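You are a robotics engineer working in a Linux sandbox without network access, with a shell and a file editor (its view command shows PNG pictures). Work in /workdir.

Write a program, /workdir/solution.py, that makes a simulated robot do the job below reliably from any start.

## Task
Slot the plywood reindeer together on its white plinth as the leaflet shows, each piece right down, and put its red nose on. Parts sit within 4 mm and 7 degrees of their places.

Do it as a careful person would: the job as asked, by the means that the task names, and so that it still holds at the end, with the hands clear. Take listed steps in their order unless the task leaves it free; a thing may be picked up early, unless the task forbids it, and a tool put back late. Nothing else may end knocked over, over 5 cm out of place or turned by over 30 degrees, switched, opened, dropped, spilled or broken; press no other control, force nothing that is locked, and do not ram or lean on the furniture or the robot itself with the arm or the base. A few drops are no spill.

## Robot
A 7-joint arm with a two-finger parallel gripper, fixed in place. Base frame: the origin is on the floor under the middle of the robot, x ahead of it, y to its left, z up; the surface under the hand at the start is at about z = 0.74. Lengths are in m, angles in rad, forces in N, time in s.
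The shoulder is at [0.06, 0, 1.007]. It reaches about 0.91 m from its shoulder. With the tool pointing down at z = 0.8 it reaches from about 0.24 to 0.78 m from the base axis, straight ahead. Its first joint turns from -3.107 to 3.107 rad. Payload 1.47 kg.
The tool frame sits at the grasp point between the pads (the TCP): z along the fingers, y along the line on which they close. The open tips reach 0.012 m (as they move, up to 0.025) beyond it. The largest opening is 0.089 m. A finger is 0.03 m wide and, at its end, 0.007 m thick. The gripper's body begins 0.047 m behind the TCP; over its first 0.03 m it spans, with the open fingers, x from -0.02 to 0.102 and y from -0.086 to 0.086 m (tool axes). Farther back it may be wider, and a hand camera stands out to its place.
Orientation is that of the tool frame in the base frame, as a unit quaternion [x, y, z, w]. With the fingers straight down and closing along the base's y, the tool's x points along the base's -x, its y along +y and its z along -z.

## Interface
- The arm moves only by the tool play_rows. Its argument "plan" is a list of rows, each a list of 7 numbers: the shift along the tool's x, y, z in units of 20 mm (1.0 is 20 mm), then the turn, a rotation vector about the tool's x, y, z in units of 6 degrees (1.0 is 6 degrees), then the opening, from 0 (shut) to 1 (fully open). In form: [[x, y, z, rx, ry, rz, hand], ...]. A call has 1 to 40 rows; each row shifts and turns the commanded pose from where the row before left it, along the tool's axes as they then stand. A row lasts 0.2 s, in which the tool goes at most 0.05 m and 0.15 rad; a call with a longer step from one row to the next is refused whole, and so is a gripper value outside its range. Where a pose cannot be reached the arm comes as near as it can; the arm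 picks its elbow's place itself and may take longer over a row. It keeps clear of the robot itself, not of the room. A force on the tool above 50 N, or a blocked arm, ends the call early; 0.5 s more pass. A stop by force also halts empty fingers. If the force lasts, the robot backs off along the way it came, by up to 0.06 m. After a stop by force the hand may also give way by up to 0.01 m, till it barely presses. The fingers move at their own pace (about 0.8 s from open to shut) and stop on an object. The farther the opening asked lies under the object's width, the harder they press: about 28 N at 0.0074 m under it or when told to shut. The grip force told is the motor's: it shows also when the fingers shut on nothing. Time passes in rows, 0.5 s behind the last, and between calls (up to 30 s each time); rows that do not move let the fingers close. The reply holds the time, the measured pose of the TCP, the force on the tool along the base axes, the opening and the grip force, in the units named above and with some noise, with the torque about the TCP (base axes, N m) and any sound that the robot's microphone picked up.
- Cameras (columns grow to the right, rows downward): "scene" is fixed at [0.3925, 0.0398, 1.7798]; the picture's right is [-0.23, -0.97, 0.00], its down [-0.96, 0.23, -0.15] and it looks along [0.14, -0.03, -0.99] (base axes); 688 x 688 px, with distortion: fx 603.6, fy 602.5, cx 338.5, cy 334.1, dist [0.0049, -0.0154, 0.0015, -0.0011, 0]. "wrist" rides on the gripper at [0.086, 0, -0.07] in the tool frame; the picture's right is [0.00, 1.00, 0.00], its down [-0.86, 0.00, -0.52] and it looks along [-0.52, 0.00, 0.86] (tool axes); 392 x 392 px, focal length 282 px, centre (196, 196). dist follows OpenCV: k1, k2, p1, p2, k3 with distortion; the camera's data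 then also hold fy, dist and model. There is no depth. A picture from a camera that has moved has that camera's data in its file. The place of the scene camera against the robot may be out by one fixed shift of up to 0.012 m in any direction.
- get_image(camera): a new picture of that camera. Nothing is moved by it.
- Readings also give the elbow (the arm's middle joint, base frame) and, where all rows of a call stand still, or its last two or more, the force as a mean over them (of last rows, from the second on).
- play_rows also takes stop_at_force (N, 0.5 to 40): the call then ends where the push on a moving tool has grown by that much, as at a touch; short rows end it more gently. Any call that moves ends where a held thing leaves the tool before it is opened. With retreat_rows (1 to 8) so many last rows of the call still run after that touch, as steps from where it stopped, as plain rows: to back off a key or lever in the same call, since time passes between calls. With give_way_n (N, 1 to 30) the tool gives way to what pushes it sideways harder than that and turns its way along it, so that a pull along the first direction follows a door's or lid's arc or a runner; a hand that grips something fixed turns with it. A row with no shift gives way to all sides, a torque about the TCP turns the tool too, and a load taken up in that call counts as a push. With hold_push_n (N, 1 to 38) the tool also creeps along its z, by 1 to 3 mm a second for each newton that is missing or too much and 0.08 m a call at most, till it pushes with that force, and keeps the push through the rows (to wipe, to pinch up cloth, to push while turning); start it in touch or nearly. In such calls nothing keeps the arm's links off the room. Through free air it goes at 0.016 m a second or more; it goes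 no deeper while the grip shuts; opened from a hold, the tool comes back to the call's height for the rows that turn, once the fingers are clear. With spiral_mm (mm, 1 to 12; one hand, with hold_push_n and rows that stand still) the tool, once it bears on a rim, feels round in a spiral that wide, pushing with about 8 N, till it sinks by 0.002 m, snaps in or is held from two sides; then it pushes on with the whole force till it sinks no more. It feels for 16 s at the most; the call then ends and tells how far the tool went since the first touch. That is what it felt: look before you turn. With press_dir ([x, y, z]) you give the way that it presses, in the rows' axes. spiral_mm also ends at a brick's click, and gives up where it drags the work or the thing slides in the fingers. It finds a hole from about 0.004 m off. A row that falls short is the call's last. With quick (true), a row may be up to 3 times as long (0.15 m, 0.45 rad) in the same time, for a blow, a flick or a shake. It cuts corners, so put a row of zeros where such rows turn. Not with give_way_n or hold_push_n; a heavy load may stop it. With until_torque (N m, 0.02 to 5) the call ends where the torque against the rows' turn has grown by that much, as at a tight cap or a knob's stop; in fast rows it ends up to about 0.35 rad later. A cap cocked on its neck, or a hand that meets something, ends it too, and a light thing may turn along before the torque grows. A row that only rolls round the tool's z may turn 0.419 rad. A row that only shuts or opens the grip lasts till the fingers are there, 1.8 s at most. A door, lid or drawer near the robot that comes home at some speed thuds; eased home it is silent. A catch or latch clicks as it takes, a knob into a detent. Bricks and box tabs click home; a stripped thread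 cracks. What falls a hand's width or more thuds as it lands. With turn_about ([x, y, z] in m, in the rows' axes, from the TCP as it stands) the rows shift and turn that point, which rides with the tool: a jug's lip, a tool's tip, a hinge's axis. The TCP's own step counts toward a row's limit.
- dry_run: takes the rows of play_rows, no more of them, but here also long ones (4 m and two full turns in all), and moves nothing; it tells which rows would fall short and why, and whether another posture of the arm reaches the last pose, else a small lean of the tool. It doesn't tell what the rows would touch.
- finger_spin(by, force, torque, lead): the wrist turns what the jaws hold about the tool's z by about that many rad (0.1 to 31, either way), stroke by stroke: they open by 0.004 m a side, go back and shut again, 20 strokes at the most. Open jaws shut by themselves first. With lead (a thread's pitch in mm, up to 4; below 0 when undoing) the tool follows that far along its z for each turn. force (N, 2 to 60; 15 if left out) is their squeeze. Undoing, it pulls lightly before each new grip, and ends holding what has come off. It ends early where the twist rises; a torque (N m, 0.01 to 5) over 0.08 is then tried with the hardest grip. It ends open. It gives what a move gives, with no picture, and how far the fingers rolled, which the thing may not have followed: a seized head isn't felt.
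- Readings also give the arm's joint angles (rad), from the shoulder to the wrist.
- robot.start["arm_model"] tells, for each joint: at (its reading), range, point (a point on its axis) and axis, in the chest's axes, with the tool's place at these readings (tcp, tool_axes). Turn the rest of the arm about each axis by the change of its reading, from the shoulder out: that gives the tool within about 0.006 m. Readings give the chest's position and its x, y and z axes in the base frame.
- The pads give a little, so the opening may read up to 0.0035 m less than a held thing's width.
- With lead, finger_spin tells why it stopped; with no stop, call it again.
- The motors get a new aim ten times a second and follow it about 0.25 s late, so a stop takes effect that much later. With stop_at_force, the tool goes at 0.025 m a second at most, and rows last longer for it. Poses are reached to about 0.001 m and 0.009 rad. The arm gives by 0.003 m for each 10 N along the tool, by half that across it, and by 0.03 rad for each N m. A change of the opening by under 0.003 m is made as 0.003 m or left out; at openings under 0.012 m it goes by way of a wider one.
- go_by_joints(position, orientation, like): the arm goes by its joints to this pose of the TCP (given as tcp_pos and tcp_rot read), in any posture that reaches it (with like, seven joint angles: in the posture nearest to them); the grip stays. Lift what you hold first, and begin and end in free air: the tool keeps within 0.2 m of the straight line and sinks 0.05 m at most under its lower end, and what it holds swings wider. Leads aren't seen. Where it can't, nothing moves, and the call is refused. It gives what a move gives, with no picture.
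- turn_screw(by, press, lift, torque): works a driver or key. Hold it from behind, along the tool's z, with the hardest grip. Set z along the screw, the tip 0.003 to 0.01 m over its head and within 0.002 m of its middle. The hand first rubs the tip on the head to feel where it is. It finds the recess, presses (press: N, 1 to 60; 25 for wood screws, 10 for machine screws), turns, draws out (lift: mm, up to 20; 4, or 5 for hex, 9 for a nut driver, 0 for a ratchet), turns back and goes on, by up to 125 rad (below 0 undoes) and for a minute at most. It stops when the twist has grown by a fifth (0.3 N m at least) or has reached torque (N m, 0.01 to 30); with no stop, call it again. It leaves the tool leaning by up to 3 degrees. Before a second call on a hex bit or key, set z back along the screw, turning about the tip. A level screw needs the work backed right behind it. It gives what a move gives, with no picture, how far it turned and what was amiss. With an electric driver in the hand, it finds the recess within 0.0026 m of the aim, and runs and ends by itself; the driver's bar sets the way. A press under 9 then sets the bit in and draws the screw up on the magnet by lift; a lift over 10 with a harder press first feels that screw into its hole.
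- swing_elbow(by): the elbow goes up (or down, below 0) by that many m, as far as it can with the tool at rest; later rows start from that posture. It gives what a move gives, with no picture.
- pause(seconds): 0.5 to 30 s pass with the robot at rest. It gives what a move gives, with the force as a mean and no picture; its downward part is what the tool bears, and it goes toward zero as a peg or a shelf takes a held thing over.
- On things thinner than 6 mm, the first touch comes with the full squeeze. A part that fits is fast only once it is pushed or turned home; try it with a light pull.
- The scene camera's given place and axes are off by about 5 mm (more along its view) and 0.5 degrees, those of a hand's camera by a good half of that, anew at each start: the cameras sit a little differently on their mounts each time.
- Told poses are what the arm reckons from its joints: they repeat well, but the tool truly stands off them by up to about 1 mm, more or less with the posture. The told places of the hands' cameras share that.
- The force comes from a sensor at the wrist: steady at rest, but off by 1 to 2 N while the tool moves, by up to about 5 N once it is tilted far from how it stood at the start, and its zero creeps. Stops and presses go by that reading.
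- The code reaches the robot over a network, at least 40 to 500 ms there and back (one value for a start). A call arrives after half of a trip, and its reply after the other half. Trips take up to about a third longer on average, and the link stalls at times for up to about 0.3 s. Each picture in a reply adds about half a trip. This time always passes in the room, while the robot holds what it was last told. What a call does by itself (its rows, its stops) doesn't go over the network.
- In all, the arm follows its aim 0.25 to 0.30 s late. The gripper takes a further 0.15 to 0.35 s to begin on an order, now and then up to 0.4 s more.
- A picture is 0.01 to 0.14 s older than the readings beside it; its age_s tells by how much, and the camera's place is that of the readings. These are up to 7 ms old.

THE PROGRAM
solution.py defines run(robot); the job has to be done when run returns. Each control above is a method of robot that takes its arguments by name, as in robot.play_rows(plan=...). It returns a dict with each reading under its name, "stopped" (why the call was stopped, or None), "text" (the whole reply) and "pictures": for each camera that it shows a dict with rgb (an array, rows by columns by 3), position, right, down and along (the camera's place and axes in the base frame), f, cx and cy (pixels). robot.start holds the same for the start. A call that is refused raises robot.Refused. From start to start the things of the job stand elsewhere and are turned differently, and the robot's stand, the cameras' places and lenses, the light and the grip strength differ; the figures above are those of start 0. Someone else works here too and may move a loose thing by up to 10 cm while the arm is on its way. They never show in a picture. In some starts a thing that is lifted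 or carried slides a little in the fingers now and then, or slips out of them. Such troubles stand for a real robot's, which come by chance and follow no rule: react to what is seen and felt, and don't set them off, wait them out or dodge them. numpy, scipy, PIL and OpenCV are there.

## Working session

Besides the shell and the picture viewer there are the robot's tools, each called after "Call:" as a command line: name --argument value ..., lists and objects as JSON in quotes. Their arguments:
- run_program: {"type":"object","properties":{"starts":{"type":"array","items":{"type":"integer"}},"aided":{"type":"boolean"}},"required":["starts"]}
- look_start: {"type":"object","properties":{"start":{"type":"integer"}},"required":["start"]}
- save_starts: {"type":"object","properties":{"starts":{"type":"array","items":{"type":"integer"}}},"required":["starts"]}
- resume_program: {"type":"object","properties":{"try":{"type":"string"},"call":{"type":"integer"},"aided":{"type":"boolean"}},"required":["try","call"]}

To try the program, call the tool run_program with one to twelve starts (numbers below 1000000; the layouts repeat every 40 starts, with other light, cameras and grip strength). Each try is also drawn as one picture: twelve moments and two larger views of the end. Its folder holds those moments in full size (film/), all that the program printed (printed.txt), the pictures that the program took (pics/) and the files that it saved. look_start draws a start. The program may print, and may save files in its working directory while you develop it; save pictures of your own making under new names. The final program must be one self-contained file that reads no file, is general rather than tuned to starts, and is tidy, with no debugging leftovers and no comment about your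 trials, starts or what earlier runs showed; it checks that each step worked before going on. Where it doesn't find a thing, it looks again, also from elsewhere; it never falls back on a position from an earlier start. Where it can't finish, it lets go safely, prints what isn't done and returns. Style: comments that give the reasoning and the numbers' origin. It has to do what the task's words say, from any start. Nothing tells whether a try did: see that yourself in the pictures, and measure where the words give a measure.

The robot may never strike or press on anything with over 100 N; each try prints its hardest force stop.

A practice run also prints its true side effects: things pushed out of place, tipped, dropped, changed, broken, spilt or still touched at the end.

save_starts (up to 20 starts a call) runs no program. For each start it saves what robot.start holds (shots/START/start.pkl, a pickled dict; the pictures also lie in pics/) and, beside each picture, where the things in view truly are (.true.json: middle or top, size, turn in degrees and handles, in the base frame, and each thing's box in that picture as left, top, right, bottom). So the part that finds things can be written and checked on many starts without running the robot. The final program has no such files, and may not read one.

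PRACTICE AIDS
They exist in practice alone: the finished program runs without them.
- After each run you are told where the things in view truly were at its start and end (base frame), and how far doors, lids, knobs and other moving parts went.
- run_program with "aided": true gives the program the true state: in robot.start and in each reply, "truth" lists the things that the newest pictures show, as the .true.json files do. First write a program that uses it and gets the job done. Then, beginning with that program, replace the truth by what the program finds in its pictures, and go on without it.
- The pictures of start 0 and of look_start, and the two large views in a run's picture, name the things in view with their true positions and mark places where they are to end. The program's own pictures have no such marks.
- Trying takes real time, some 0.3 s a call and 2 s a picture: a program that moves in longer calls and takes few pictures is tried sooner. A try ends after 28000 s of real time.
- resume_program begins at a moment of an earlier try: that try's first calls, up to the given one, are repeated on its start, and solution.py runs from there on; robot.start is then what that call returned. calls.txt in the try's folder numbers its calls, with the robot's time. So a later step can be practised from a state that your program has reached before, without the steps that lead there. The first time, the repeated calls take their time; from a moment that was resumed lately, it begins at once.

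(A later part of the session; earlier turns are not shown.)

View /workdir/m.png

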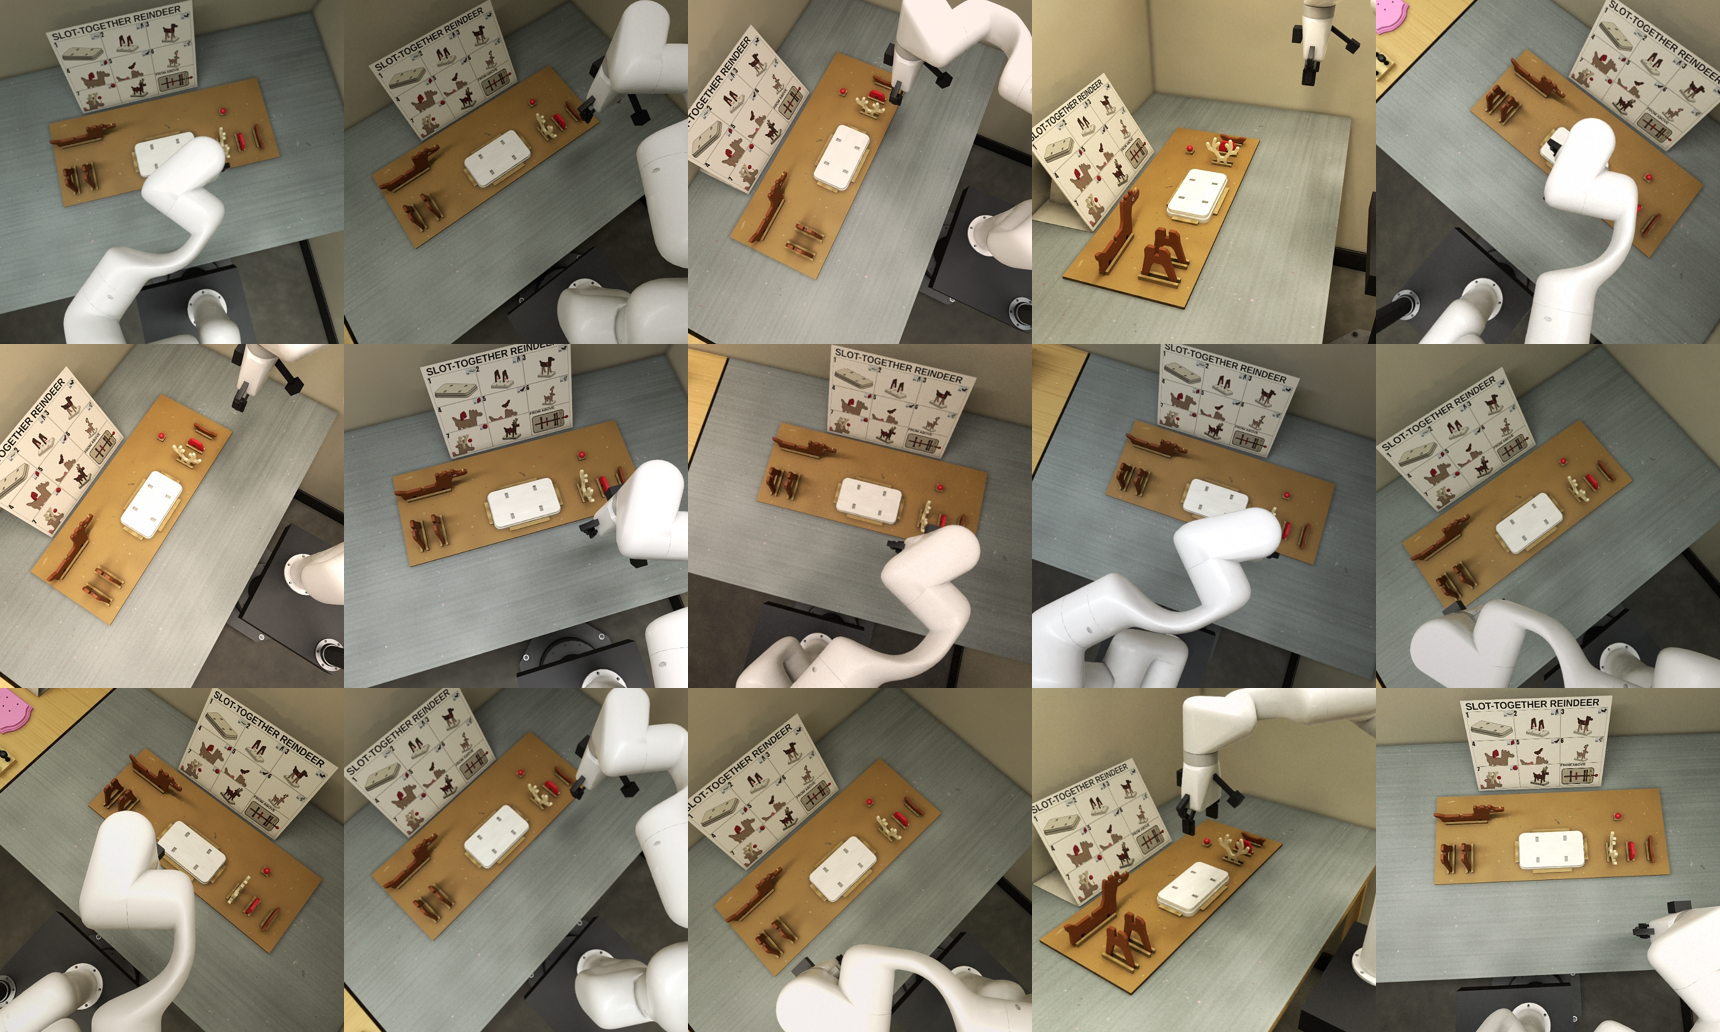

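```bash
cd /workdir; cat > lib.py <<'E'
import numpy as np, pickle, time
from scipy.spatial.transform import Rotation as Rot
DOWN=np.array([[-1.,0,0],[0,1,0],[0,0,-1]])
def rz(a): return Rot.from_euler('z',a,degrees=True).as_matrix()
def ry(a): return Rot.from_euler('y',a,degrees=True).as_matrix()
def rx(a): return Rot.from_euler('x',a,degrees=True).as_matrix()
class Arm:
    def __init__(s,robot):
        s.r=robot; s.last=robot.start; s.hand=1.0; s.log=[]
    @property
    def p(s): return np.array(s.last['tcp_pos'])
    @property
    def R(s): return Rot.from_quat(s.last['tcp_rot']).as_matrix()
    def rows(s,p,R,step=0.04,rstep=0.14,p0=None,R0=None):
        p0=s.p if p0 is None else p0; R0=s.R if R0 is None else R0
        rv=Rot.from_matrix(R0.T@R).as_rotvec()
        n=max(1,int(np.ceil(max(np.linalg.norm(p-p0)/step,np.linalg.norm(rv)/rstep))))
        out=[]
        for i in range(n):
            Ri=R0@Rot.from_rotvec(rv*i/n).as_matrix()
            out.append(list(Ri.T@(p-p0)/n/0.02)+list(rv/n/np.radians(6))+[s.hand])
        return [[float(x) for x in r] for r in out]
    def go(s,p,R=None,step=0.04,**k):
        R=s.R if R is None else R
        s.last=s.r.play_rows(plan=s.rows(np.array(p,float),R,step),**k)
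        return s.last
    def grip(s,w):
        s.hand=float(np.clip(w/0.089,0,1))
        s.last=s.r.play_rows(plan=[[0,0,0,0,0,0,s.hand]])
        return s.last
    def snap(s,name,cam='wrist'):
        r=s.r.get_image(camera=cam)
        pickle.dump(r,open(name+'.pkl','wb'))
        return r
E
cat > ex1.py <<'E'
def run(robot):
    a=Arm(robot)
    P=np.array([0.582,0.01,0.0])
    def look(name,target,dist,yaw,pitch):
        # pitch: camera axis from vertical
        R=rz(yaw)@ry(-(pitch-31.1))@DOWN
        al=R@np.array([-0.5168,0,0.8562])
        cam=np.array(target)-al*dist
        p=cam-R@np.array([0.086,0,-0.07])
        r=a.go(p,R)
        print(name,np.round(p,4),r['text'], list(r['pictures']))
        r=a.snap(name)
    a.go([0.5,0.01,1.05],DOWN)
    for i,(dy,) in enumerate([(0.13,),(0.0,),(-0.13,)]):
        for j,(x,z) in enumerate([(0.90,0.92),(0.84,0.82)]):
            look(f'leaf{i}{j}',[x,0.01+dy,z],0.22,0,55)
    a.go([0.55,0.01,1.05],DOWN)
    look('plinth',[0.582,0.01,0.775],0.2,0,31.1)
    look('plinth0',[0.582,0.01,0.775],0.2,0,0)
    a.go([0.55,0.2,1.05],DOWN)
    look('body',[0.697,0.262,0.83],0.25,0,55)
    look('legs',[0.567,0.3,0.83],0.22,0,31.1)
    a.go([0.55,-0.2,1.05],DOWN)
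    look('small',[0.567,-0.245,0.78],0.2,0,31.1)
    look('nose',[0.687,-0.215,0.77],0.15,0,31.1)
E
cat lib.py ex1.py > solution.py
```

```text
(no output)
```

Call:
run_program --starts '[0]' --aided true

```text
start 0: the program ran to its end; ended at 34 s after 28 calls; force stops 0; side effects: none; picture: runs/004_start0/film.png
truly, at the start (base frame, m): pair of reindeer legs middle [0.567, 0.335, 0.8], turned -90.0 degrees; pair of reindeer legs middle [0.567, 0.275, 0.8], turned -90.0 degrees; reindeer body middle [0.697, 0.262, 0.812], turned -90.0 degrees; reindeer saddle middle [0.567, -0.245, 0.772], turned -90.0 degrees; reindeer ears middle [0.567, -0.31, 0.764], turned -90.0 degrees; reindeer antlers middle [0.567, -0.18, 0.794], turned -90.0 degrees; reindeer nose middle [0.687, -0.215, 0.766], turned -90.0 degrees; reindeer plinth middle [0.582, 0.01, 0.762], turned -90.0 degrees; reindeer work board middle [0.637, 0.01, 0.752], turned -90.0 degrees
truly, at the end (base frame, m): pair of reindeer legs middle [0.567, 0.335, 0.8], turned -90.0 degrees; pair of reindeer legs middle [0.567, 0.275, 0.8], turned -90.0 degrees; reindeer body middle [0.697, 0.262, 0.812], turned -90.0 degrees; reindeer saddle middle [0.567, -0.245, 0.772], turned -90.0 degrees; reindeer ears middle [0.567, -0.31, 0.764], turned -90.0 degrees; reindeer antlers middle [0.567, -0.18, 0.794], turned -90.0 degrees; reindeer nose middle [0.687, -0.215, 0.766], turned -90.0 degrees; reindeer work board middle [0.637, 0.01, 0.752], turned -90.0 degrees; reindeer plinth middle [0.582, 0.01, 0.762], turned -90.0 degrees; reindeer leaflet middle [0.896, 0.057, 0.873], turned -89.0 degrees
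09, 2.361]
elbow: [0.2181, 0.246, 1.0601]
joints allow a turn about the tool's z of: [0.698, -5.934]
chest position: [0.0, 0.0001, 1.007]
chest axes: [[1.0, 0.0, 0.0], [0.0, 1.0, 0.0], [0.0, 0.0, 1.0]] []
plinth0 [0.6194 0.01   0.8707] t: 20.7
tcp_pos: [0.6191, 0.0116, 0.8705]
tcp_rot: [0.0, 0.964, -0.001, -0.267]
ft_force: [0.3, 0.2, -0.1]
wrist_torque: [-0.03, 0.06, 0.01]
width: 0.0888
grip_force: 0.0
joint angles: [0.456, 1.349, -1.489, 0.78, 1.152, 2.178, 2.742]
elbow: [0.3409, 0.0789, 1.067]
joints allow a turn about the tool's z of: [0.349, -5.934]
chest position: [0.0, 0.0001, 1.007]
chest axes: [[1.0, 0.0, 0.0], [0.0, 1.0, 0.0], [0.0, 0.0, 1.0]] []
body [0.5991 0.262  0.9442] t: 25.2
tcp_pos: [0.599, 0.2613, 0.9433]
tcp_rot: [-0.002, 0.979, -0.002, 0.206]
ft_force: [0.0, 0.0, -0.4]
wrist_torque: [0.0, -0.03, -0.01]
width: 0.0888
grip_force: 0.1
joint angles: [1.604, 1.56, -1.897, 1.857, 1.569, 1.478, 2.878]
elbow: [0.1, 0.2942, 1.0271]
joints allow a turn about the tool's z of: [0.175, -5.934]
chest position: [0.0, 0.0001, 1.007]
chest axes: [[1.0, 0.0001, 0.0], [-0.0001, 1.0, 0.0], [0.0, 0.0, 1.0]] []
legs [0.5393 0.3    0.9484] t: 27.3
tcp_pos: [0.5393, 0.3009, 0.9484]
tcp_rot: [0.003, 1.0, 0.0, 0.002]
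ft_force: [0.1, 0.0, -0.3]
wrist_torque: [0.0, 0.02, 0.0]
width: 0.0888
grip_force: 0.1
joint angles: [1.494, 1.365, -1.864, 1.566, 1.358, 1.855, 3.012]
elbow: [0.1319, 0.279, 1.082]
joints allow a turn about the tool's z of: [0.0, -6.283]
chest position: [0.0, 0.0001, 1.007]
chest axes: [[1.0, 0.0, 0.0], [0.0, 1.0, 0.0], [0.0, 0.0, 1.0]] []
small [ 0.5496 -0.245   0.8812] t: 32.4
tcp_pos: [0.5496, -0.2453, 0.8814]
tcp_rot: [-0.001, 1.0, 0.0, -0.001]
ft_force: [0.0, 0.2, -0.2]
wrist_torque: [-0.03, 0.0, -0.01]
width: 0.0888
grip_force: 0.2
joint angles: [0.593, 1.229, -1.618, 1.752, 1.223, 1.555, 1.977]
elbow: [0.3171, 0.1099, 1.1081]
joints allow a turn about the tool's z of: [1.047, -5.411]
chest position: [0.0, 0.0001, 1.007]
chest axes: [[1.0, 0.0, 0.0], [0.0, 1.0, 0.0], [0.0, 0.0, 1.0]] []
nose [ 0.6955 -0.215   0.8284] t: 33.9
tcp_pos: [0.6959, -0.2146, 0.8291]
tcp_rot: [-0.001, 1.0, -0.001, -0.003]
ft_force: [0.0, 0.0, 0.2]
wrist_torque: [-0.02, 0.01, -0.01]
width: 0.0888
grip_force: 0.1
joint angles: [0.29, 1.354, -1.438, 1.103, 1.314, 1.555, 2.344]
elbow: [0.3511, 0.0318, 1.063]
joints allow a turn about the tool's z of: [0.698, -5.585]
chest position: [0.0, 0.0001, 1.007]
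chest axes: [[1.0, 0.0, 0.0], [0.0, 1.0, 0.0], [0.0, 0.0, 1.0]] []
```

```bash
cd /workdir; ls runs/004_start0 runs/004_start0/pics; head -40 runs/004_start0/printed.txt; cat runs/004_start0/calls.txt | head; cat > mont.py <<'E'
import sys
from PIL import Image
def mont(files,out='m.png',cols=3,scale=1.5,rot=False):
    ims=[Image.open(f).convert('RGB') for f in files]
    w=int(ims[0].width*scale);h=int(ims[0].height*scale)
    W=Image.new('RGB',(w*cols,h*((len(ims)+cols-1)//cols)))
    for i,im in enumerate(ims):
        if rot: im=im.rotate(180)
        W.paste(im.resize((w,h),Image.LANCZOS),(i%cols*w,i//cols*h))
    W.save(out)
if __name__=='__main__':
    mont(sys.argv[4:],cols=int(sys.argv[1]),scale=float(sys.argv[2]),rot=sys.argv[3]=='r')
E

```

```text
runs/004_start0:
body.pkl
calls.txt
film
film.png
leaf00.pkl
leaf01.pkl
leaf10.pkl
leaf11.pkl
leaf20.pkl
leaf21.pkl
legs.pkl
nose.pkl
pics
plinth.pkl
plinth0.pkl
printed.txt
small.pkl
solution.py

runs/004_start0/pics:
000_scene.json
000_scene.png
000_wrist.json
000_wrist.png
003_wrist.json
003_wrist.png
006_wrist.json
006_wrist.png
008_wrist.json
008_wrist.png
010_wrist.json
010_wrist.png
013_wrist.json
013_wrist.png
015_wrist.json
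015_wrist.png
019_wrist.json
019_wrist.png
021_wrist.json
021_wrist.png
025_wrist.json
025_wrist.png
027_wrist.json
027_wrist.png
031_wrist.json
031_wrist.png
033_wrist.json
033_wrist.png
leaf00 [0.8267 0.14   1.017 ] t: 3.7
tcp_pos: [0.8254, 0.1395, 1.0182]
tcp_rot: [0.0, 0.978, 0.002, 0.21]
ft_force: [0.7, -0.3, -0.2]
wrist_torque: [0.04, 0.08, 0.0]
width: 0.0888
grip_force: 0.1
joint angles: [0.538, 1.276, -1.712, 0.599, 1.559, 1.471, 3.054]
elbow: [0.326, 0.098, 1.099]
joints allow a turn about the tool's z of: [0.0, -6.283]
chest position: [0.0, 0.0001, 1.007]
chest axes: [[1.0, 0.0, 0.0], [0.0, 1.0, 0.0], [0.0, 0.0, 1.0]] []
leaf01 [0.7667 0.14   0.917 ] t: 5.1
tcp_pos: [0.7673, 0.1399, 0.9183]
tcp_rot: [0.0, 0.978, 0.001, 0.208]
ft_force: [0.4, 0.0, 0.1]
wrist_torque: [0.0, 0.07, -0.02]
width: 0.0888
grip_force: 0.0
joint angles: [1.002, 1.435, -1.702, 1.349, 1.616, 1.337, 2.772]
elbow: [0.2601, 0.216, 1.053]
joints allow a turn about the tool's z of: [0.175, -5.76]
chest position: [0.0, 0.0001, 1.007]
chest axes: [[1.0, 0.0, 0.0], [0.0, 1.0, 0.0], [0.0, 0.0, 1.0]] []
leaf10 [0.8267 0.01   1.017 ] t: 7.6
tcp_pos: [0.8276, 0.0128, 1.0163]
tcp_rot: [0.0, 0.979, -0.002, 0.205]
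ft_force: [0.2, 0.0, -0.1]
wrist_torque: [0.01, 0.02, 0.0]
width: 0.0888
grip_force: 0.1
joint angles: [0.457, 1.257, -1.676, 0.764, 1.557, 1.475, 2.81]
elbow: [0.3321, 0.0751, 1.1031]
joints allow a turn about the tool's z of: [0.175, -5.76]
chest position: [0.0, 0.0001, 1.007]
chest axes: [[1.0, 0.0, 0.0], [0.0, 1.0, 0.0], [0.0, 0.0, 1.0]] []
leaf11 [0.7667 0.01   0.917 ] t: 9.8
tcp_pos: [0.7672, 0.0079, 0.9165]
tcp_rot: [0.0, 0.979, -0.002, 0.204]
ft_force: [0.2, -0.2, -0.1]
1 1.0 s play_rows
2 3.7 s play_rows
3 3.9 s get_image
4 5.1 s play_rows
5 5.2 s get_image
6 7.6 s play_rows
7 7.7 s get_image
8 9.8 s play_rows
9 9.8 s get_image
10 12.3 s play_rows
```

```bash
cd /workdir; P=runs/004_start0/pics; python3 mont.py 3 1.6 r $P/003_wrist.png $P/008_wrist.png $P/013_wrist.png $P/006_wrist.png $P/010_wrist.png $P/015_wrist.png; cp m.png m1.png;  python3 mont.py 3 1.6 r $P/019_wrist.png $P/021_wrist.png $P/025_wrist.png $P/027_wrist.png $P/031_wrist.png $P/033_wrist.png
```

```text
(no output)
```

View /workdir/m1.png

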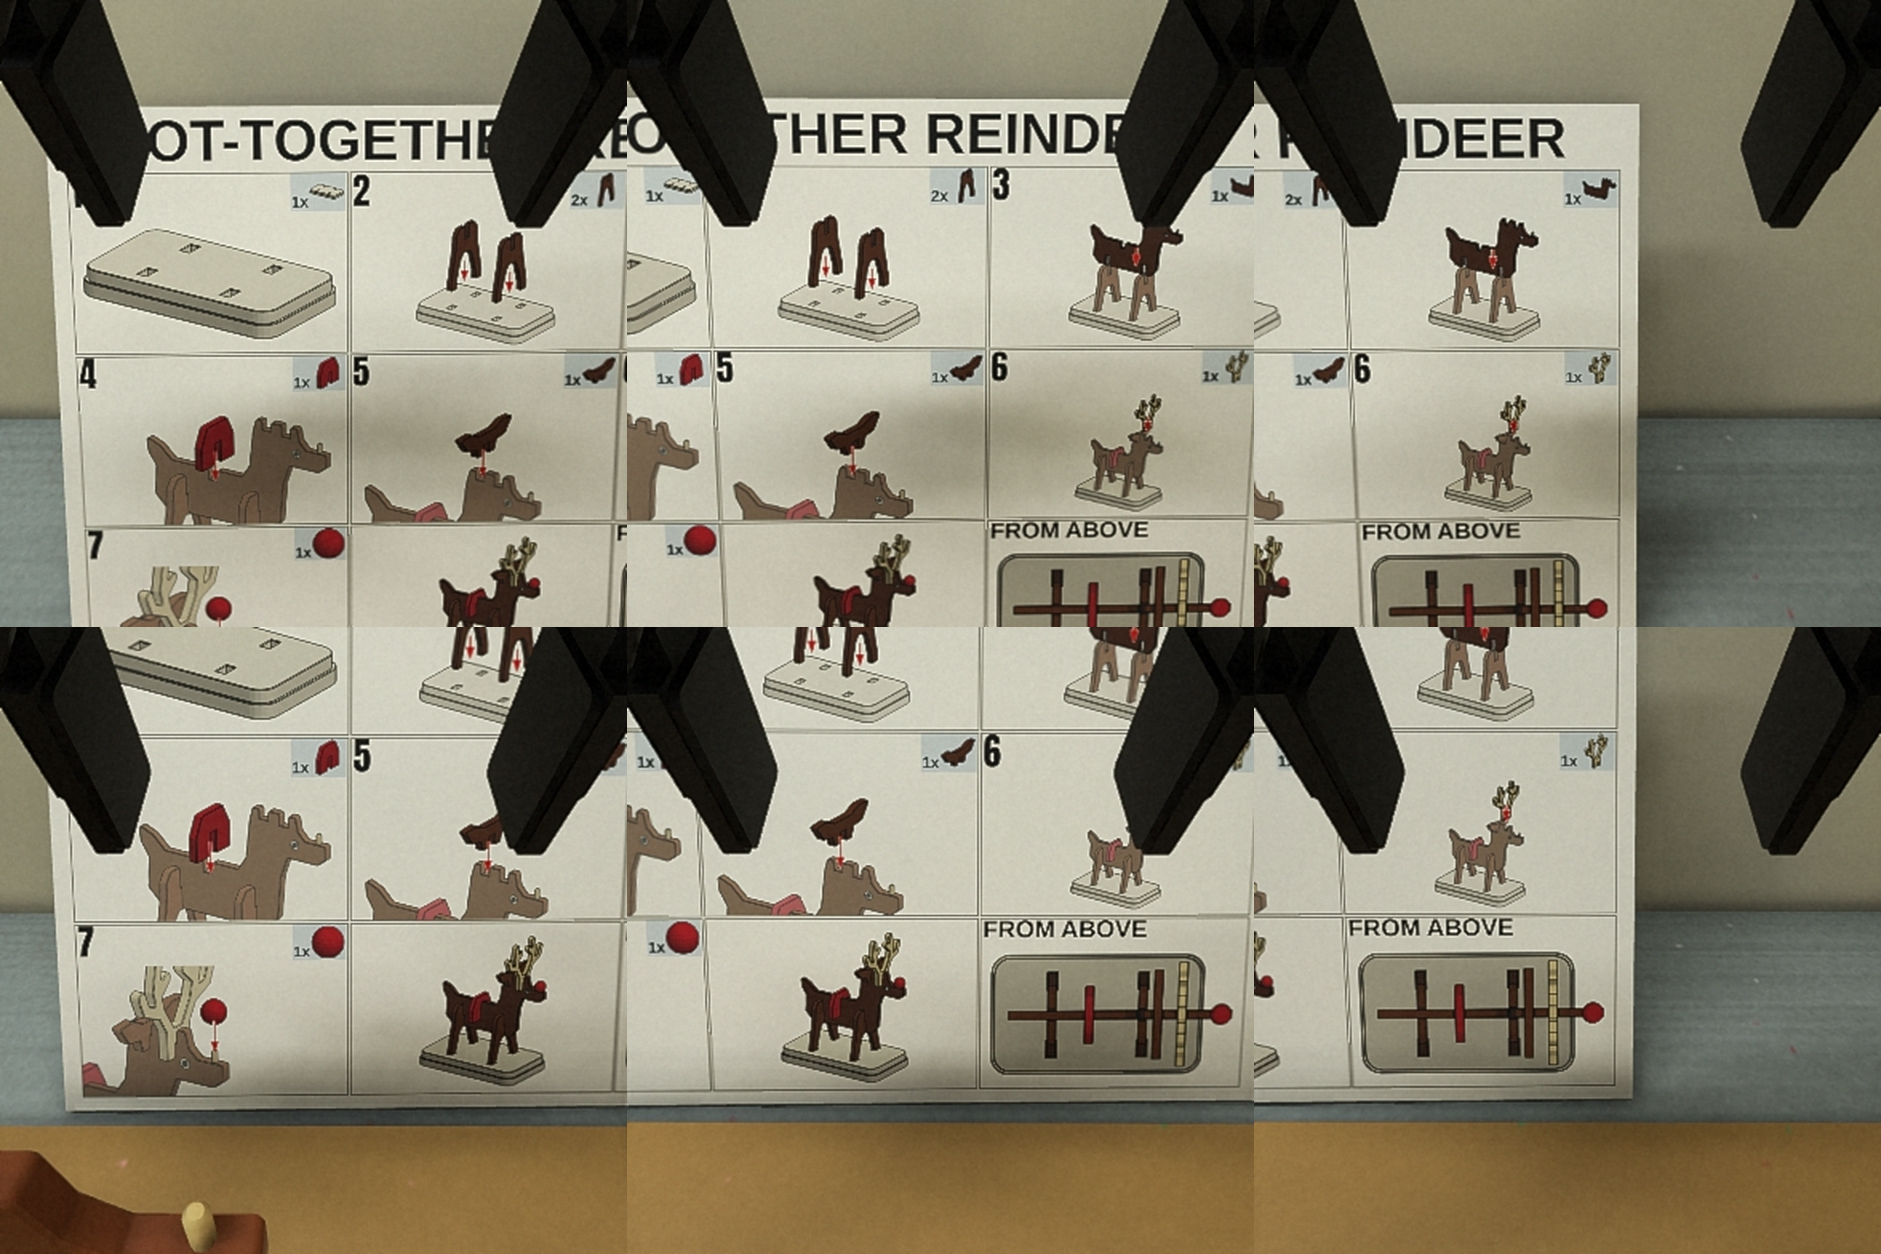

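View /workdir/m.png

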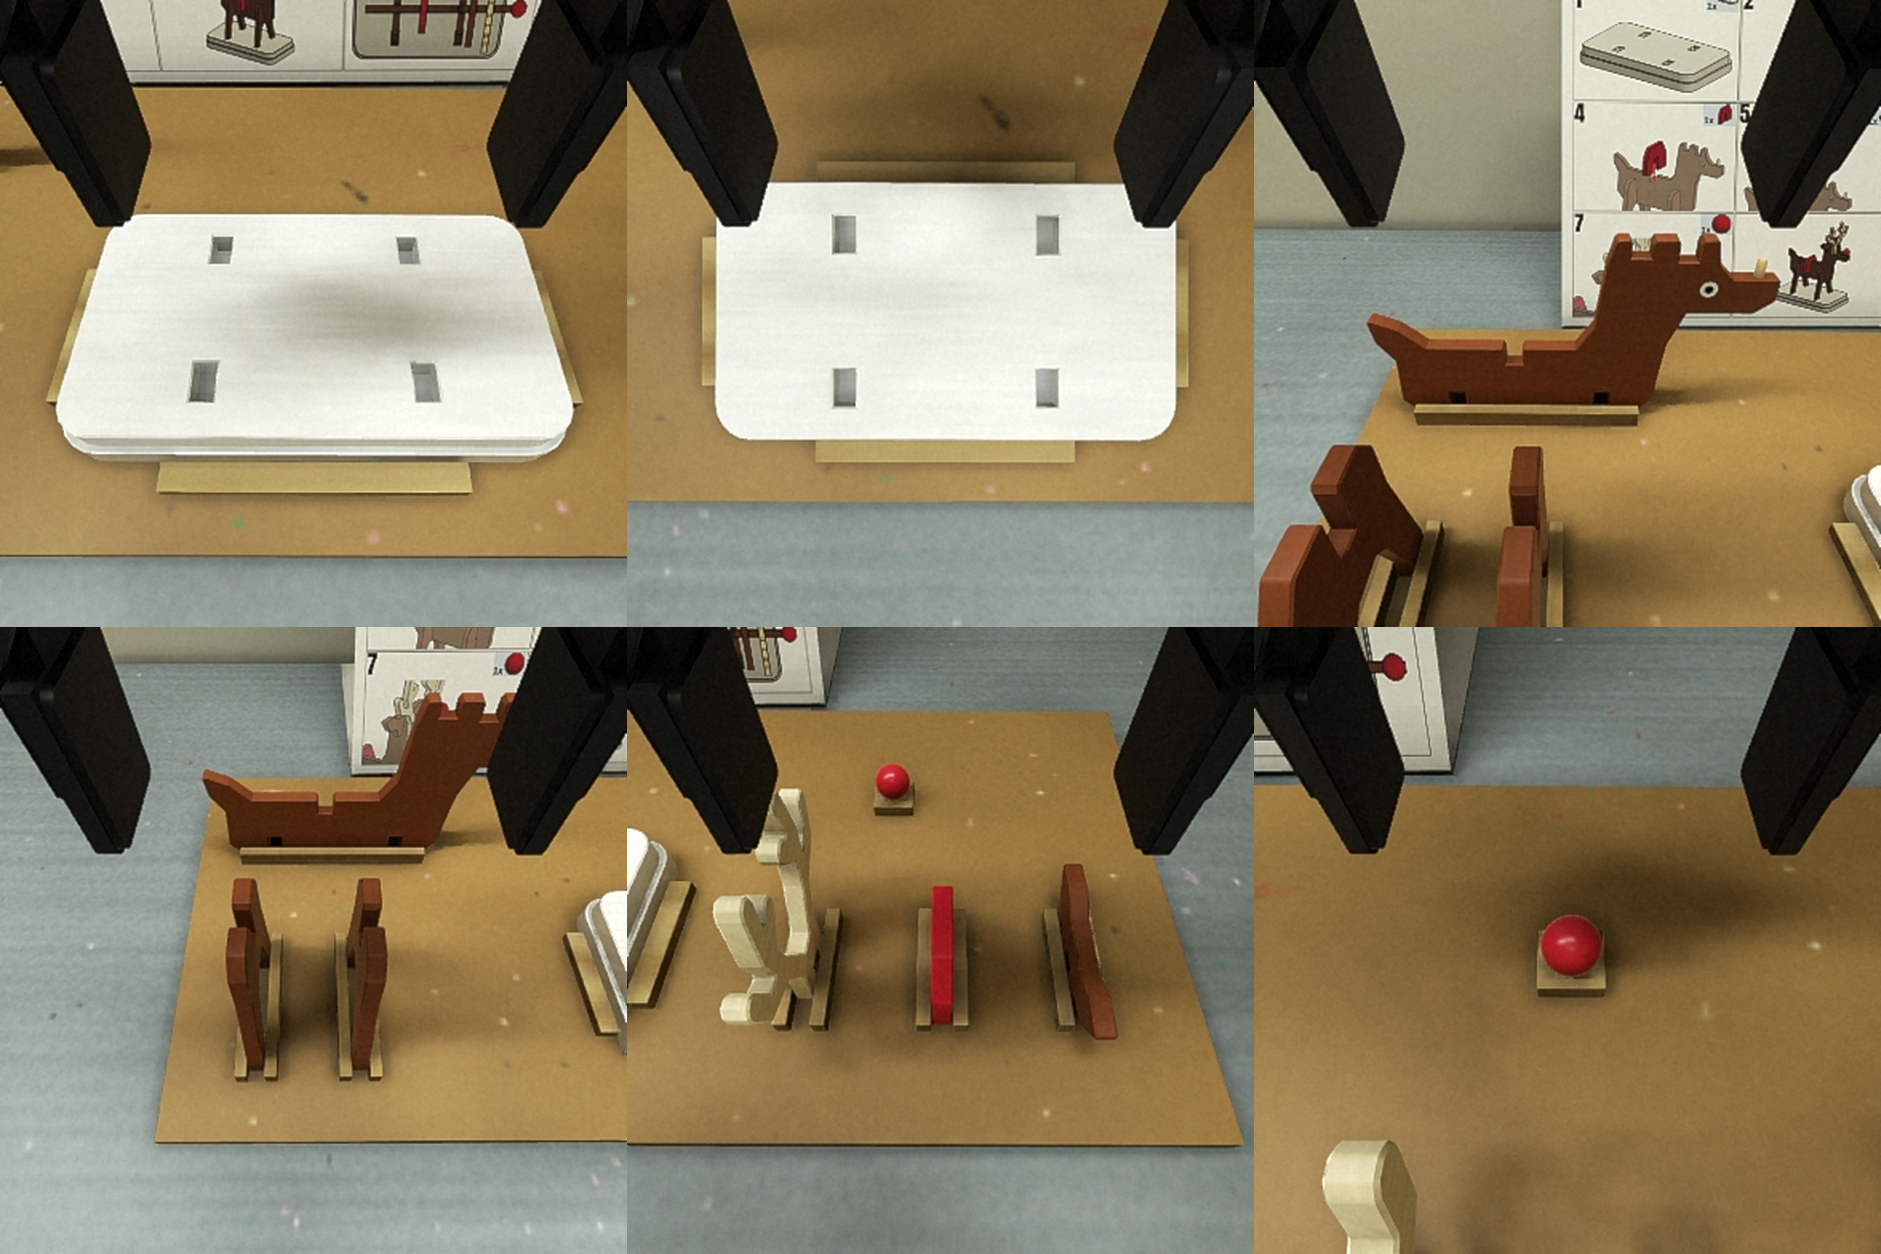

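```bash
cd /workdir; cat >> lib.py <<'E'
def toolR(yaw,pitch=31.1):
    # yaw: azimuth in which the camera looks; pitch: camera axis from the vertical
    return rz(yaw)@ry(-(pitch-31.1))@DOWN
def viewpose(target,dist,yaw,pitch):
    R=toolR(yaw,pitch)
    al=R@np.array([-0.5168,0,0.8562])
    cam=np.array(target)-al*dist
    return cam-R@np.array([0.086,0,-0.07]),R
E
cat > ex1.py <<'E'
def run(robot):
    a=Arm(robot)
    def look(name,target,dist,yaw,pitch):
        p,R=viewpose(target,dist,yaw,pitch)
        r=a.go(p,R)
        a.last=robot.pause(seconds=0.5)
        r=a.snap(name)
        print(name,np.round(p,4),r['tcp_pos'],r['joint angles'],r['elbow'],a.last['stopped'])
    q=Rot.from_matrix(toolR(180)).as_quat()
    a.last=robot.go_by_joints(position=[0.5,0.01,1.05],orientation=list(map(float,q)),like=[0,0,0,1.8,0,1.35,0])
    print(a.last['text'])
    C=[0.582,0.01,0.775]
    for i,(d,yaw,pitch) in enumerate([(0.2,180,31.1),(0.2,180,10),(0.2,135,31.1),(0.2,90,31.1),(0.2,90,10),(0.2,135,45),(0.2,180,45),(0.2,225,31.1),(0.2,270,31.1),(0.2,270,10),(0.15,225,31.1),(0.14,180,31.1),(0.3,180,31.1)]):
        look(f'cal{i}',C,d,yaw,pitch)
    a.go([0.58,0.1,1.0],toolR(90))
    look('legA',[0.567,0.275,0.81],0.17,90,60)
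    look('legA2',[0.567,0.275,0.81],0.16,90,45)
    a.go([0.58,0.2,1.0],toolR(90))
    a.go([0.58,0.3,1.0],toolR(180))
    a.go([0.58,0.35,1.0],toolR(270))
    look('legB',[0.567,0.335,0.81],0.17,270,70)
    a.go([0.58,0.35,1.0],toolR(270))
    a.go([0.68,0.3,1.0],toolR(180))
    look('bodyfar',[0.697,0.262,0.82],0.22,180,45)
    a.go([0.68,0.262,1.0],toolR(180))
    a.go([0.58,0.0,1.0],toolR(180))
    a.go([0.58,-0.1,0.95],toolR(270))
    look('ant',[0.567,-0.18,0.80],0.17,270,60)
    look('ant2',[0.567,-0.18,0.80],0.16,270,45)
    a.go([0.58,-0.2,0.95],toolR(270))
    a.go([0.58,-0.3,0.95],toolR(180))
    a.go([0.58,-0.35,0.95],toolR(90))
    look('ear',[0.567,-0.31,0.77],0.14,90,55)
    look('sad',[0.567,-0.245,0.78],0.14,90,50)
    a.go([0.58,-0.35,0.95],toolR(90))
E
cat lib.py ex1.py > solution.py
```

```text
(no output)
```

Call:
run_program --starts '[0]'

```text
start 0: the program crashed; ended at 7 s after 4 calls; force stops 0; side effects: none; picture: runs/005_start0/film.png
truly, at the start (base frame, m): pair of reindeer legs middle [0.567, 0.335, 0.8], turned -90.0 degrees; pair of reindeer legs middle [0.567, 0.275, 0.8], turned -90.0 degrees; reindeer body middle [0.697, 0.262, 0.812], turned -90.0 degrees; reindeer saddle middle [0.567, -0.245, 0.772], turned -90.0 degrees; reindeer ears middle [0.567, -0.31, 0.764], turned -90.0 degrees; reindeer antlers middle [0.567, -0.18, 0.794], turned -90.0 degrees; reindeer nose middle [0.687, -0.215, 0.766], turned -90.0 degrees; reindeer plinth middle [0.582, 0.01, 0.762], turned -90.0 degrees; reindeer work board middle [0.637, 0.01, 0.752], turned -90.0 degrees
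truly, at the end (base frame, m): pair of reindeer legs middle [0.567, 0.335, 0.8], turned -90.0 degrees; pair of reindeer legs middle [0.567, 0.275, 0.8], turned -90.0 degrees; reindeer body middle [0.697, 0.262, 0.812], turned -90.0 degrees; reindeer saddle middle [0.567, -0.245, 0.772], turned -90.0 degrees; reindeer ears middle [0.567, -0.31, 0.764], turned -90.0 degrees; reindeer antlers middle [0.567, -0.18, 0.794], turned -90.0 degrees; reindeer nose middle [0.687, -0.215, 0.766], turned -90.0 degrees; reindeer plinth middle [0.582, 0.01, 0.762], turned -90.0 degrees; reindeer work board middle [0.637, 0.01, 0.752], turned -90.0 degrees; reindeer leaflet middle [0.896, 0.057, 0.873], turned -89.0 degrees
t: 3.6
tcp_pos: [0.5003, 0.0103, 1.0505]
tcp_rot: [1.0, 0.001, 0.001, 0.0]
ft_force: [0.1, -0.1, -0.2]
wrist_torque: [0.02, 0.01, 0.0]
width: 0.0888
grip_force: 0.1
joint angles: [0.028, -0.134, -0.003, 1.95, -0.002, 1.325, 0.023]
elbow: [0.073, -0.0001, 1.3041]
chest position: [0.0, 0.0001, 1.007]
chest axes: [[1.0, 0.0, 0.0], [0.0, 1.0, 0.0], [0.0, 0.0, 1.0]]
Traceback (most recent call last):
  File "solution.py", line 56, in run
    look(f'cal{i}',C,d,yaw,pitch)
    ~~~~^^^^^^^^^^^^^^^^^^^^^^^^^
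  File "solution.py", line 50, in look
    print(name,np.round(p,4),r['tcp_pos'],r['joint angles'],r['elbow'],a.last['stopped'])
                             ~^^^^^^^^^^^
KeyError: 'tcp_pos'
```

```bash
cd /workdir; python3 - <<'E'
s=open('lib.py').read()
s=s.replace("        pickle.dump(r,open","        r={**s.last,**r}\n        pickle.dump(r,open")
open('lib.py','w').write(s)
E
cat lib.py ex1.py > solution.py; python3 -c "
import pickle;d=pickle.load(open('runs/005_start0/cal0.pkl','rb'));print({k:v for k,v in d.items() if k!='pictures'}); print({k:v for k,v in d['pictures']['wrist'].items() if k!='rgb'})"
```

```text
{'stopped': None, 'text': 'taken', 'taken': ''}
{'position': array([0.6857, 0.0083, 0.9458]), 'right': array([-3.e-04, -1.e+00,  6.e-04]), 'down': array([-8.564e-01,  6.000e-04,  5.162e-01]), 'along': array([-5.162e-01, -4.000e-04, -8.564e-01]), 'f': 281.5, 'cx': 196.0, 'cy': 196.0, 'age_s': 0.022}
```

Call:
run_program --starts '[0]'

```text
start 0: the program ran to its end; ended at 91 s after 77 calls; force stops 0; side effects: none; picture: runs/006_start0/film.png
truly, at the start (base frame, m): pair of reindeer legs middle [0.567, 0.335, 0.8], turned -90.0 degrees; pair of reindeer legs middle [0.567, 0.275, 0.8], turned -90.0 degrees; reindeer body middle [0.697, 0.262, 0.812], turned -90.0 degrees; reindeer saddle middle [0.567, -0.245, 0.772], turned -90.0 degrees; reindeer ears middle [0.567, -0.31, 0.764], turned -90.0 degrees; reindeer antlers middle [0.567, -0.18, 0.794], turned -90.0 degrees; reindeer nose middle [0.687, -0.215, 0.766], turned -90.0 degrees; reindeer plinth middle [0.582, 0.01, 0.762], turned -90.0 degrees; reindeer work board middle [0.637, 0.01, 0.752], turned -90.0 degrees
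truly, at the end (base frame, m): pair of reindeer legs middle [0.567, 0.335, 0.8], turned -90.0 degrees; pair of reindeer legs middle [0.567, 0.275, 0.8], turned -90.0 degrees; reindeer body middle [0.697, 0.262, 0.812], turned -90.0 degrees; reindeer saddle middle [0.567, -0.245, 0.772], turned -90.0 degrees; reindeer ears middle [0.567, -0.31, 0.764], turned -90.0 degrees; reindeer antlers middle [0.567, -0.18, 0.794], turned -90.0 degrees; reindeer nose middle [0.687, -0.215, 0.766], turned -90.0 degrees; reindeer plinth middle [0.582, 0.01, 0.762], turned -90.0 degrees; reindeer work board middle [0.637, 0.01, 0.752], turned -90.0 degrees
.098, 0.307, -0.106, 1.92, 0.031, 0.911, 0.761] [0.198, 0.0079, 1.2709] None
cal3 [ 0.582  -0.0074  0.8762] [0.5823, -0.0071, 0.8753] [0.182, 0.279, -0.209, 1.969, 0.073, 0.899, 1.504] [0.1899, 0.013, 1.275] None
cal4 [0.582  0.0303 0.8757] [0.5816, 0.03, 0.8759] [0.419, 0.339, -0.251, 1.906, -0.328, 1.005, 1.943] [0.198, 0.0471, 1.2659] None
cal5 [ 0.6111 -0.0191  0.8691] [0.6113, -0.0187, 0.8695] [-0.093, 0.506, -0.003, 1.618, 0.171, 1.204, 0.613] [0.2468, -0.0181, 1.238] None
cal6 [0.6232 0.01   0.8691] [0.6234, 0.01, 0.8693] [-0.058, 0.613, 0.098, 1.442, -0.047, 1.34, 0.047] [0.271, -0.0069, 1.2169] None
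cal7 [0.5943 0.0223 0.8762] [0.5944, 0.0217, 0.8753] [-0.171, 0.323, 0.232, 1.911, -0.098, 0.922, -0.679] [0.201, -0.0122, 1.2693] None
cal8 [0.582  0.0274 0.8762] [0.5812, 0.0275, 0.8768] [-0.264, 0.284, 0.34, 1.97, -0.117, 0.902, -1.435] [0.19, -0.0171, 1.274] None
cal9 [ 0.582  -0.0103  0.8757] [0.5823, -0.0098, 0.8754] [-0.508, 0.339, 0.391, 1.932, 0.288, 0.965, -1.881] [0.1951, -0.052, 1.267] None
cal10 [0.576  0.004  0.8334] [0.5766, 0.0041, 0.8339] [-0.168, 0.332, 0.185, 2.028, -0.084, 0.789, -0.717] [0.2041, -0.014, 1.2669] None
cal11 [0.5684 0.01   0.8249] [0.5679, 0.0096, 0.8245] [-0.051, 0.319, 0.072, 2.07, -0.03, 0.754, 0.038] [0.2017, -0.003, 1.269] None
cal12 [0.651  0.01   0.9619] [0.651, 0.0099, 0.9623] [-0.04, 0.419, 0.07, 1.501, -0.028, 1.223, 0.033] [0.2269, -0.0031, 1.2531] None
legA [0.567  0.2369 0.8752] [0.5665, 0.2372, 0.8746] [0.183, 0.328, 0.119, 1.977, 0.644, 0.792, 1.421] [0.2001, 0.0319, 1.2681] None
legA2 [0.567  0.2621 0.8758] [0.5672, 0.2618, 0.8764] [0.37, 0.368, 0.042, 1.866, 0.284, 0.834, 1.794] [0.2031, 0.058, 1.2619] None
legB [0.567  0.3839 0.8676] [0.5702, 0.3732, 0.9088] [0.733, 1.18, 0.202, 0.384, -0.525, 1.92, -0.82] [0.2689, 0.202, 1.0711] None
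bodyfar [0.7523 0.262  0.9282] [0.6667, 0.3046, 0.9981] [0.438, 1.033, 0.134, 0.374, -0.113, 1.74, 0.29] [0.309, 0.124, 1.1119] None
ant [ 0.567  -0.1419  0.8652] [0.5671, -0.1423, 0.866] [0.031, 0.297, -0.145, 2.033, -0.625, 0.862, -1.248] [0.1949, -0.003, 1.272] None
ant2 [ 0.567  -0.1671  0.8658] [0.5667, -0.1675, 0.866] [-0.15, 0.293, -0.098, 2.0, -0.291, 0.81, -1.616] [0.1931, -0.0249, 1.272] None
ear [ 0.567  -0.3177  0.8211] [0.5664, -0.3174, 0.8214] [-0.424, 0.85, -0.4, 1.26, 0.602, 1.424, 0.632] [0.2809, -0.1232, 1.1643] None
sad [ 0.567  -0.2482  0.8316] [0.5671, -0.2482, 0.8314] [-0.227, 0.642, -0.426, 1.585, 0.56, 1.222, 0.703] [0.2628, -0.069, 1.2131] None
```

```bash
cd /workdir; cat > show.py <<'E'
import sys,pickle,numpy as np
from PIL import Image,ImageDraw
def load(f): return pickle.load(open(f,'rb'))
def show(files,cols,scale,out='m.png',rot=True):
    ims=[]
    for f in files:
        d=load(f); p=list(d['pictures'].values())[0]
        im=Image.fromarray(p['rgb'])
        if rot and 'wrist' in d['pictures']: im=im.rotate(180)
        im=im.resize((int(392*scale),)*2,Image.LANCZOS); ImageDraw.Draw(im).text((4,4),f.split('/')[-1],fill=(255,255,0)); ims.append(im)
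    w=ims[0].width
    W=Image.new('RGB',(w*cols,w*((len(ims)+cols-1)//cols)))
    for i,im in enumerate(ims): W.paste(im,(i%cols*w,i//cols*w))
    W.save(out)
if __name__=='__main__':
    show([f'{sys.argv[3]}/{n}.pkl' for n in sys.argv[4:]],int(sys.argv[1]),float(sys.argv[2]))
E
python3 show.py 3 1.6 runs/006_start0 legA legA2 ant ant2 ear sad; grep -n -i -E "short|stopp" runs/006_start0/printed.txt
```

```text
(no output)
```

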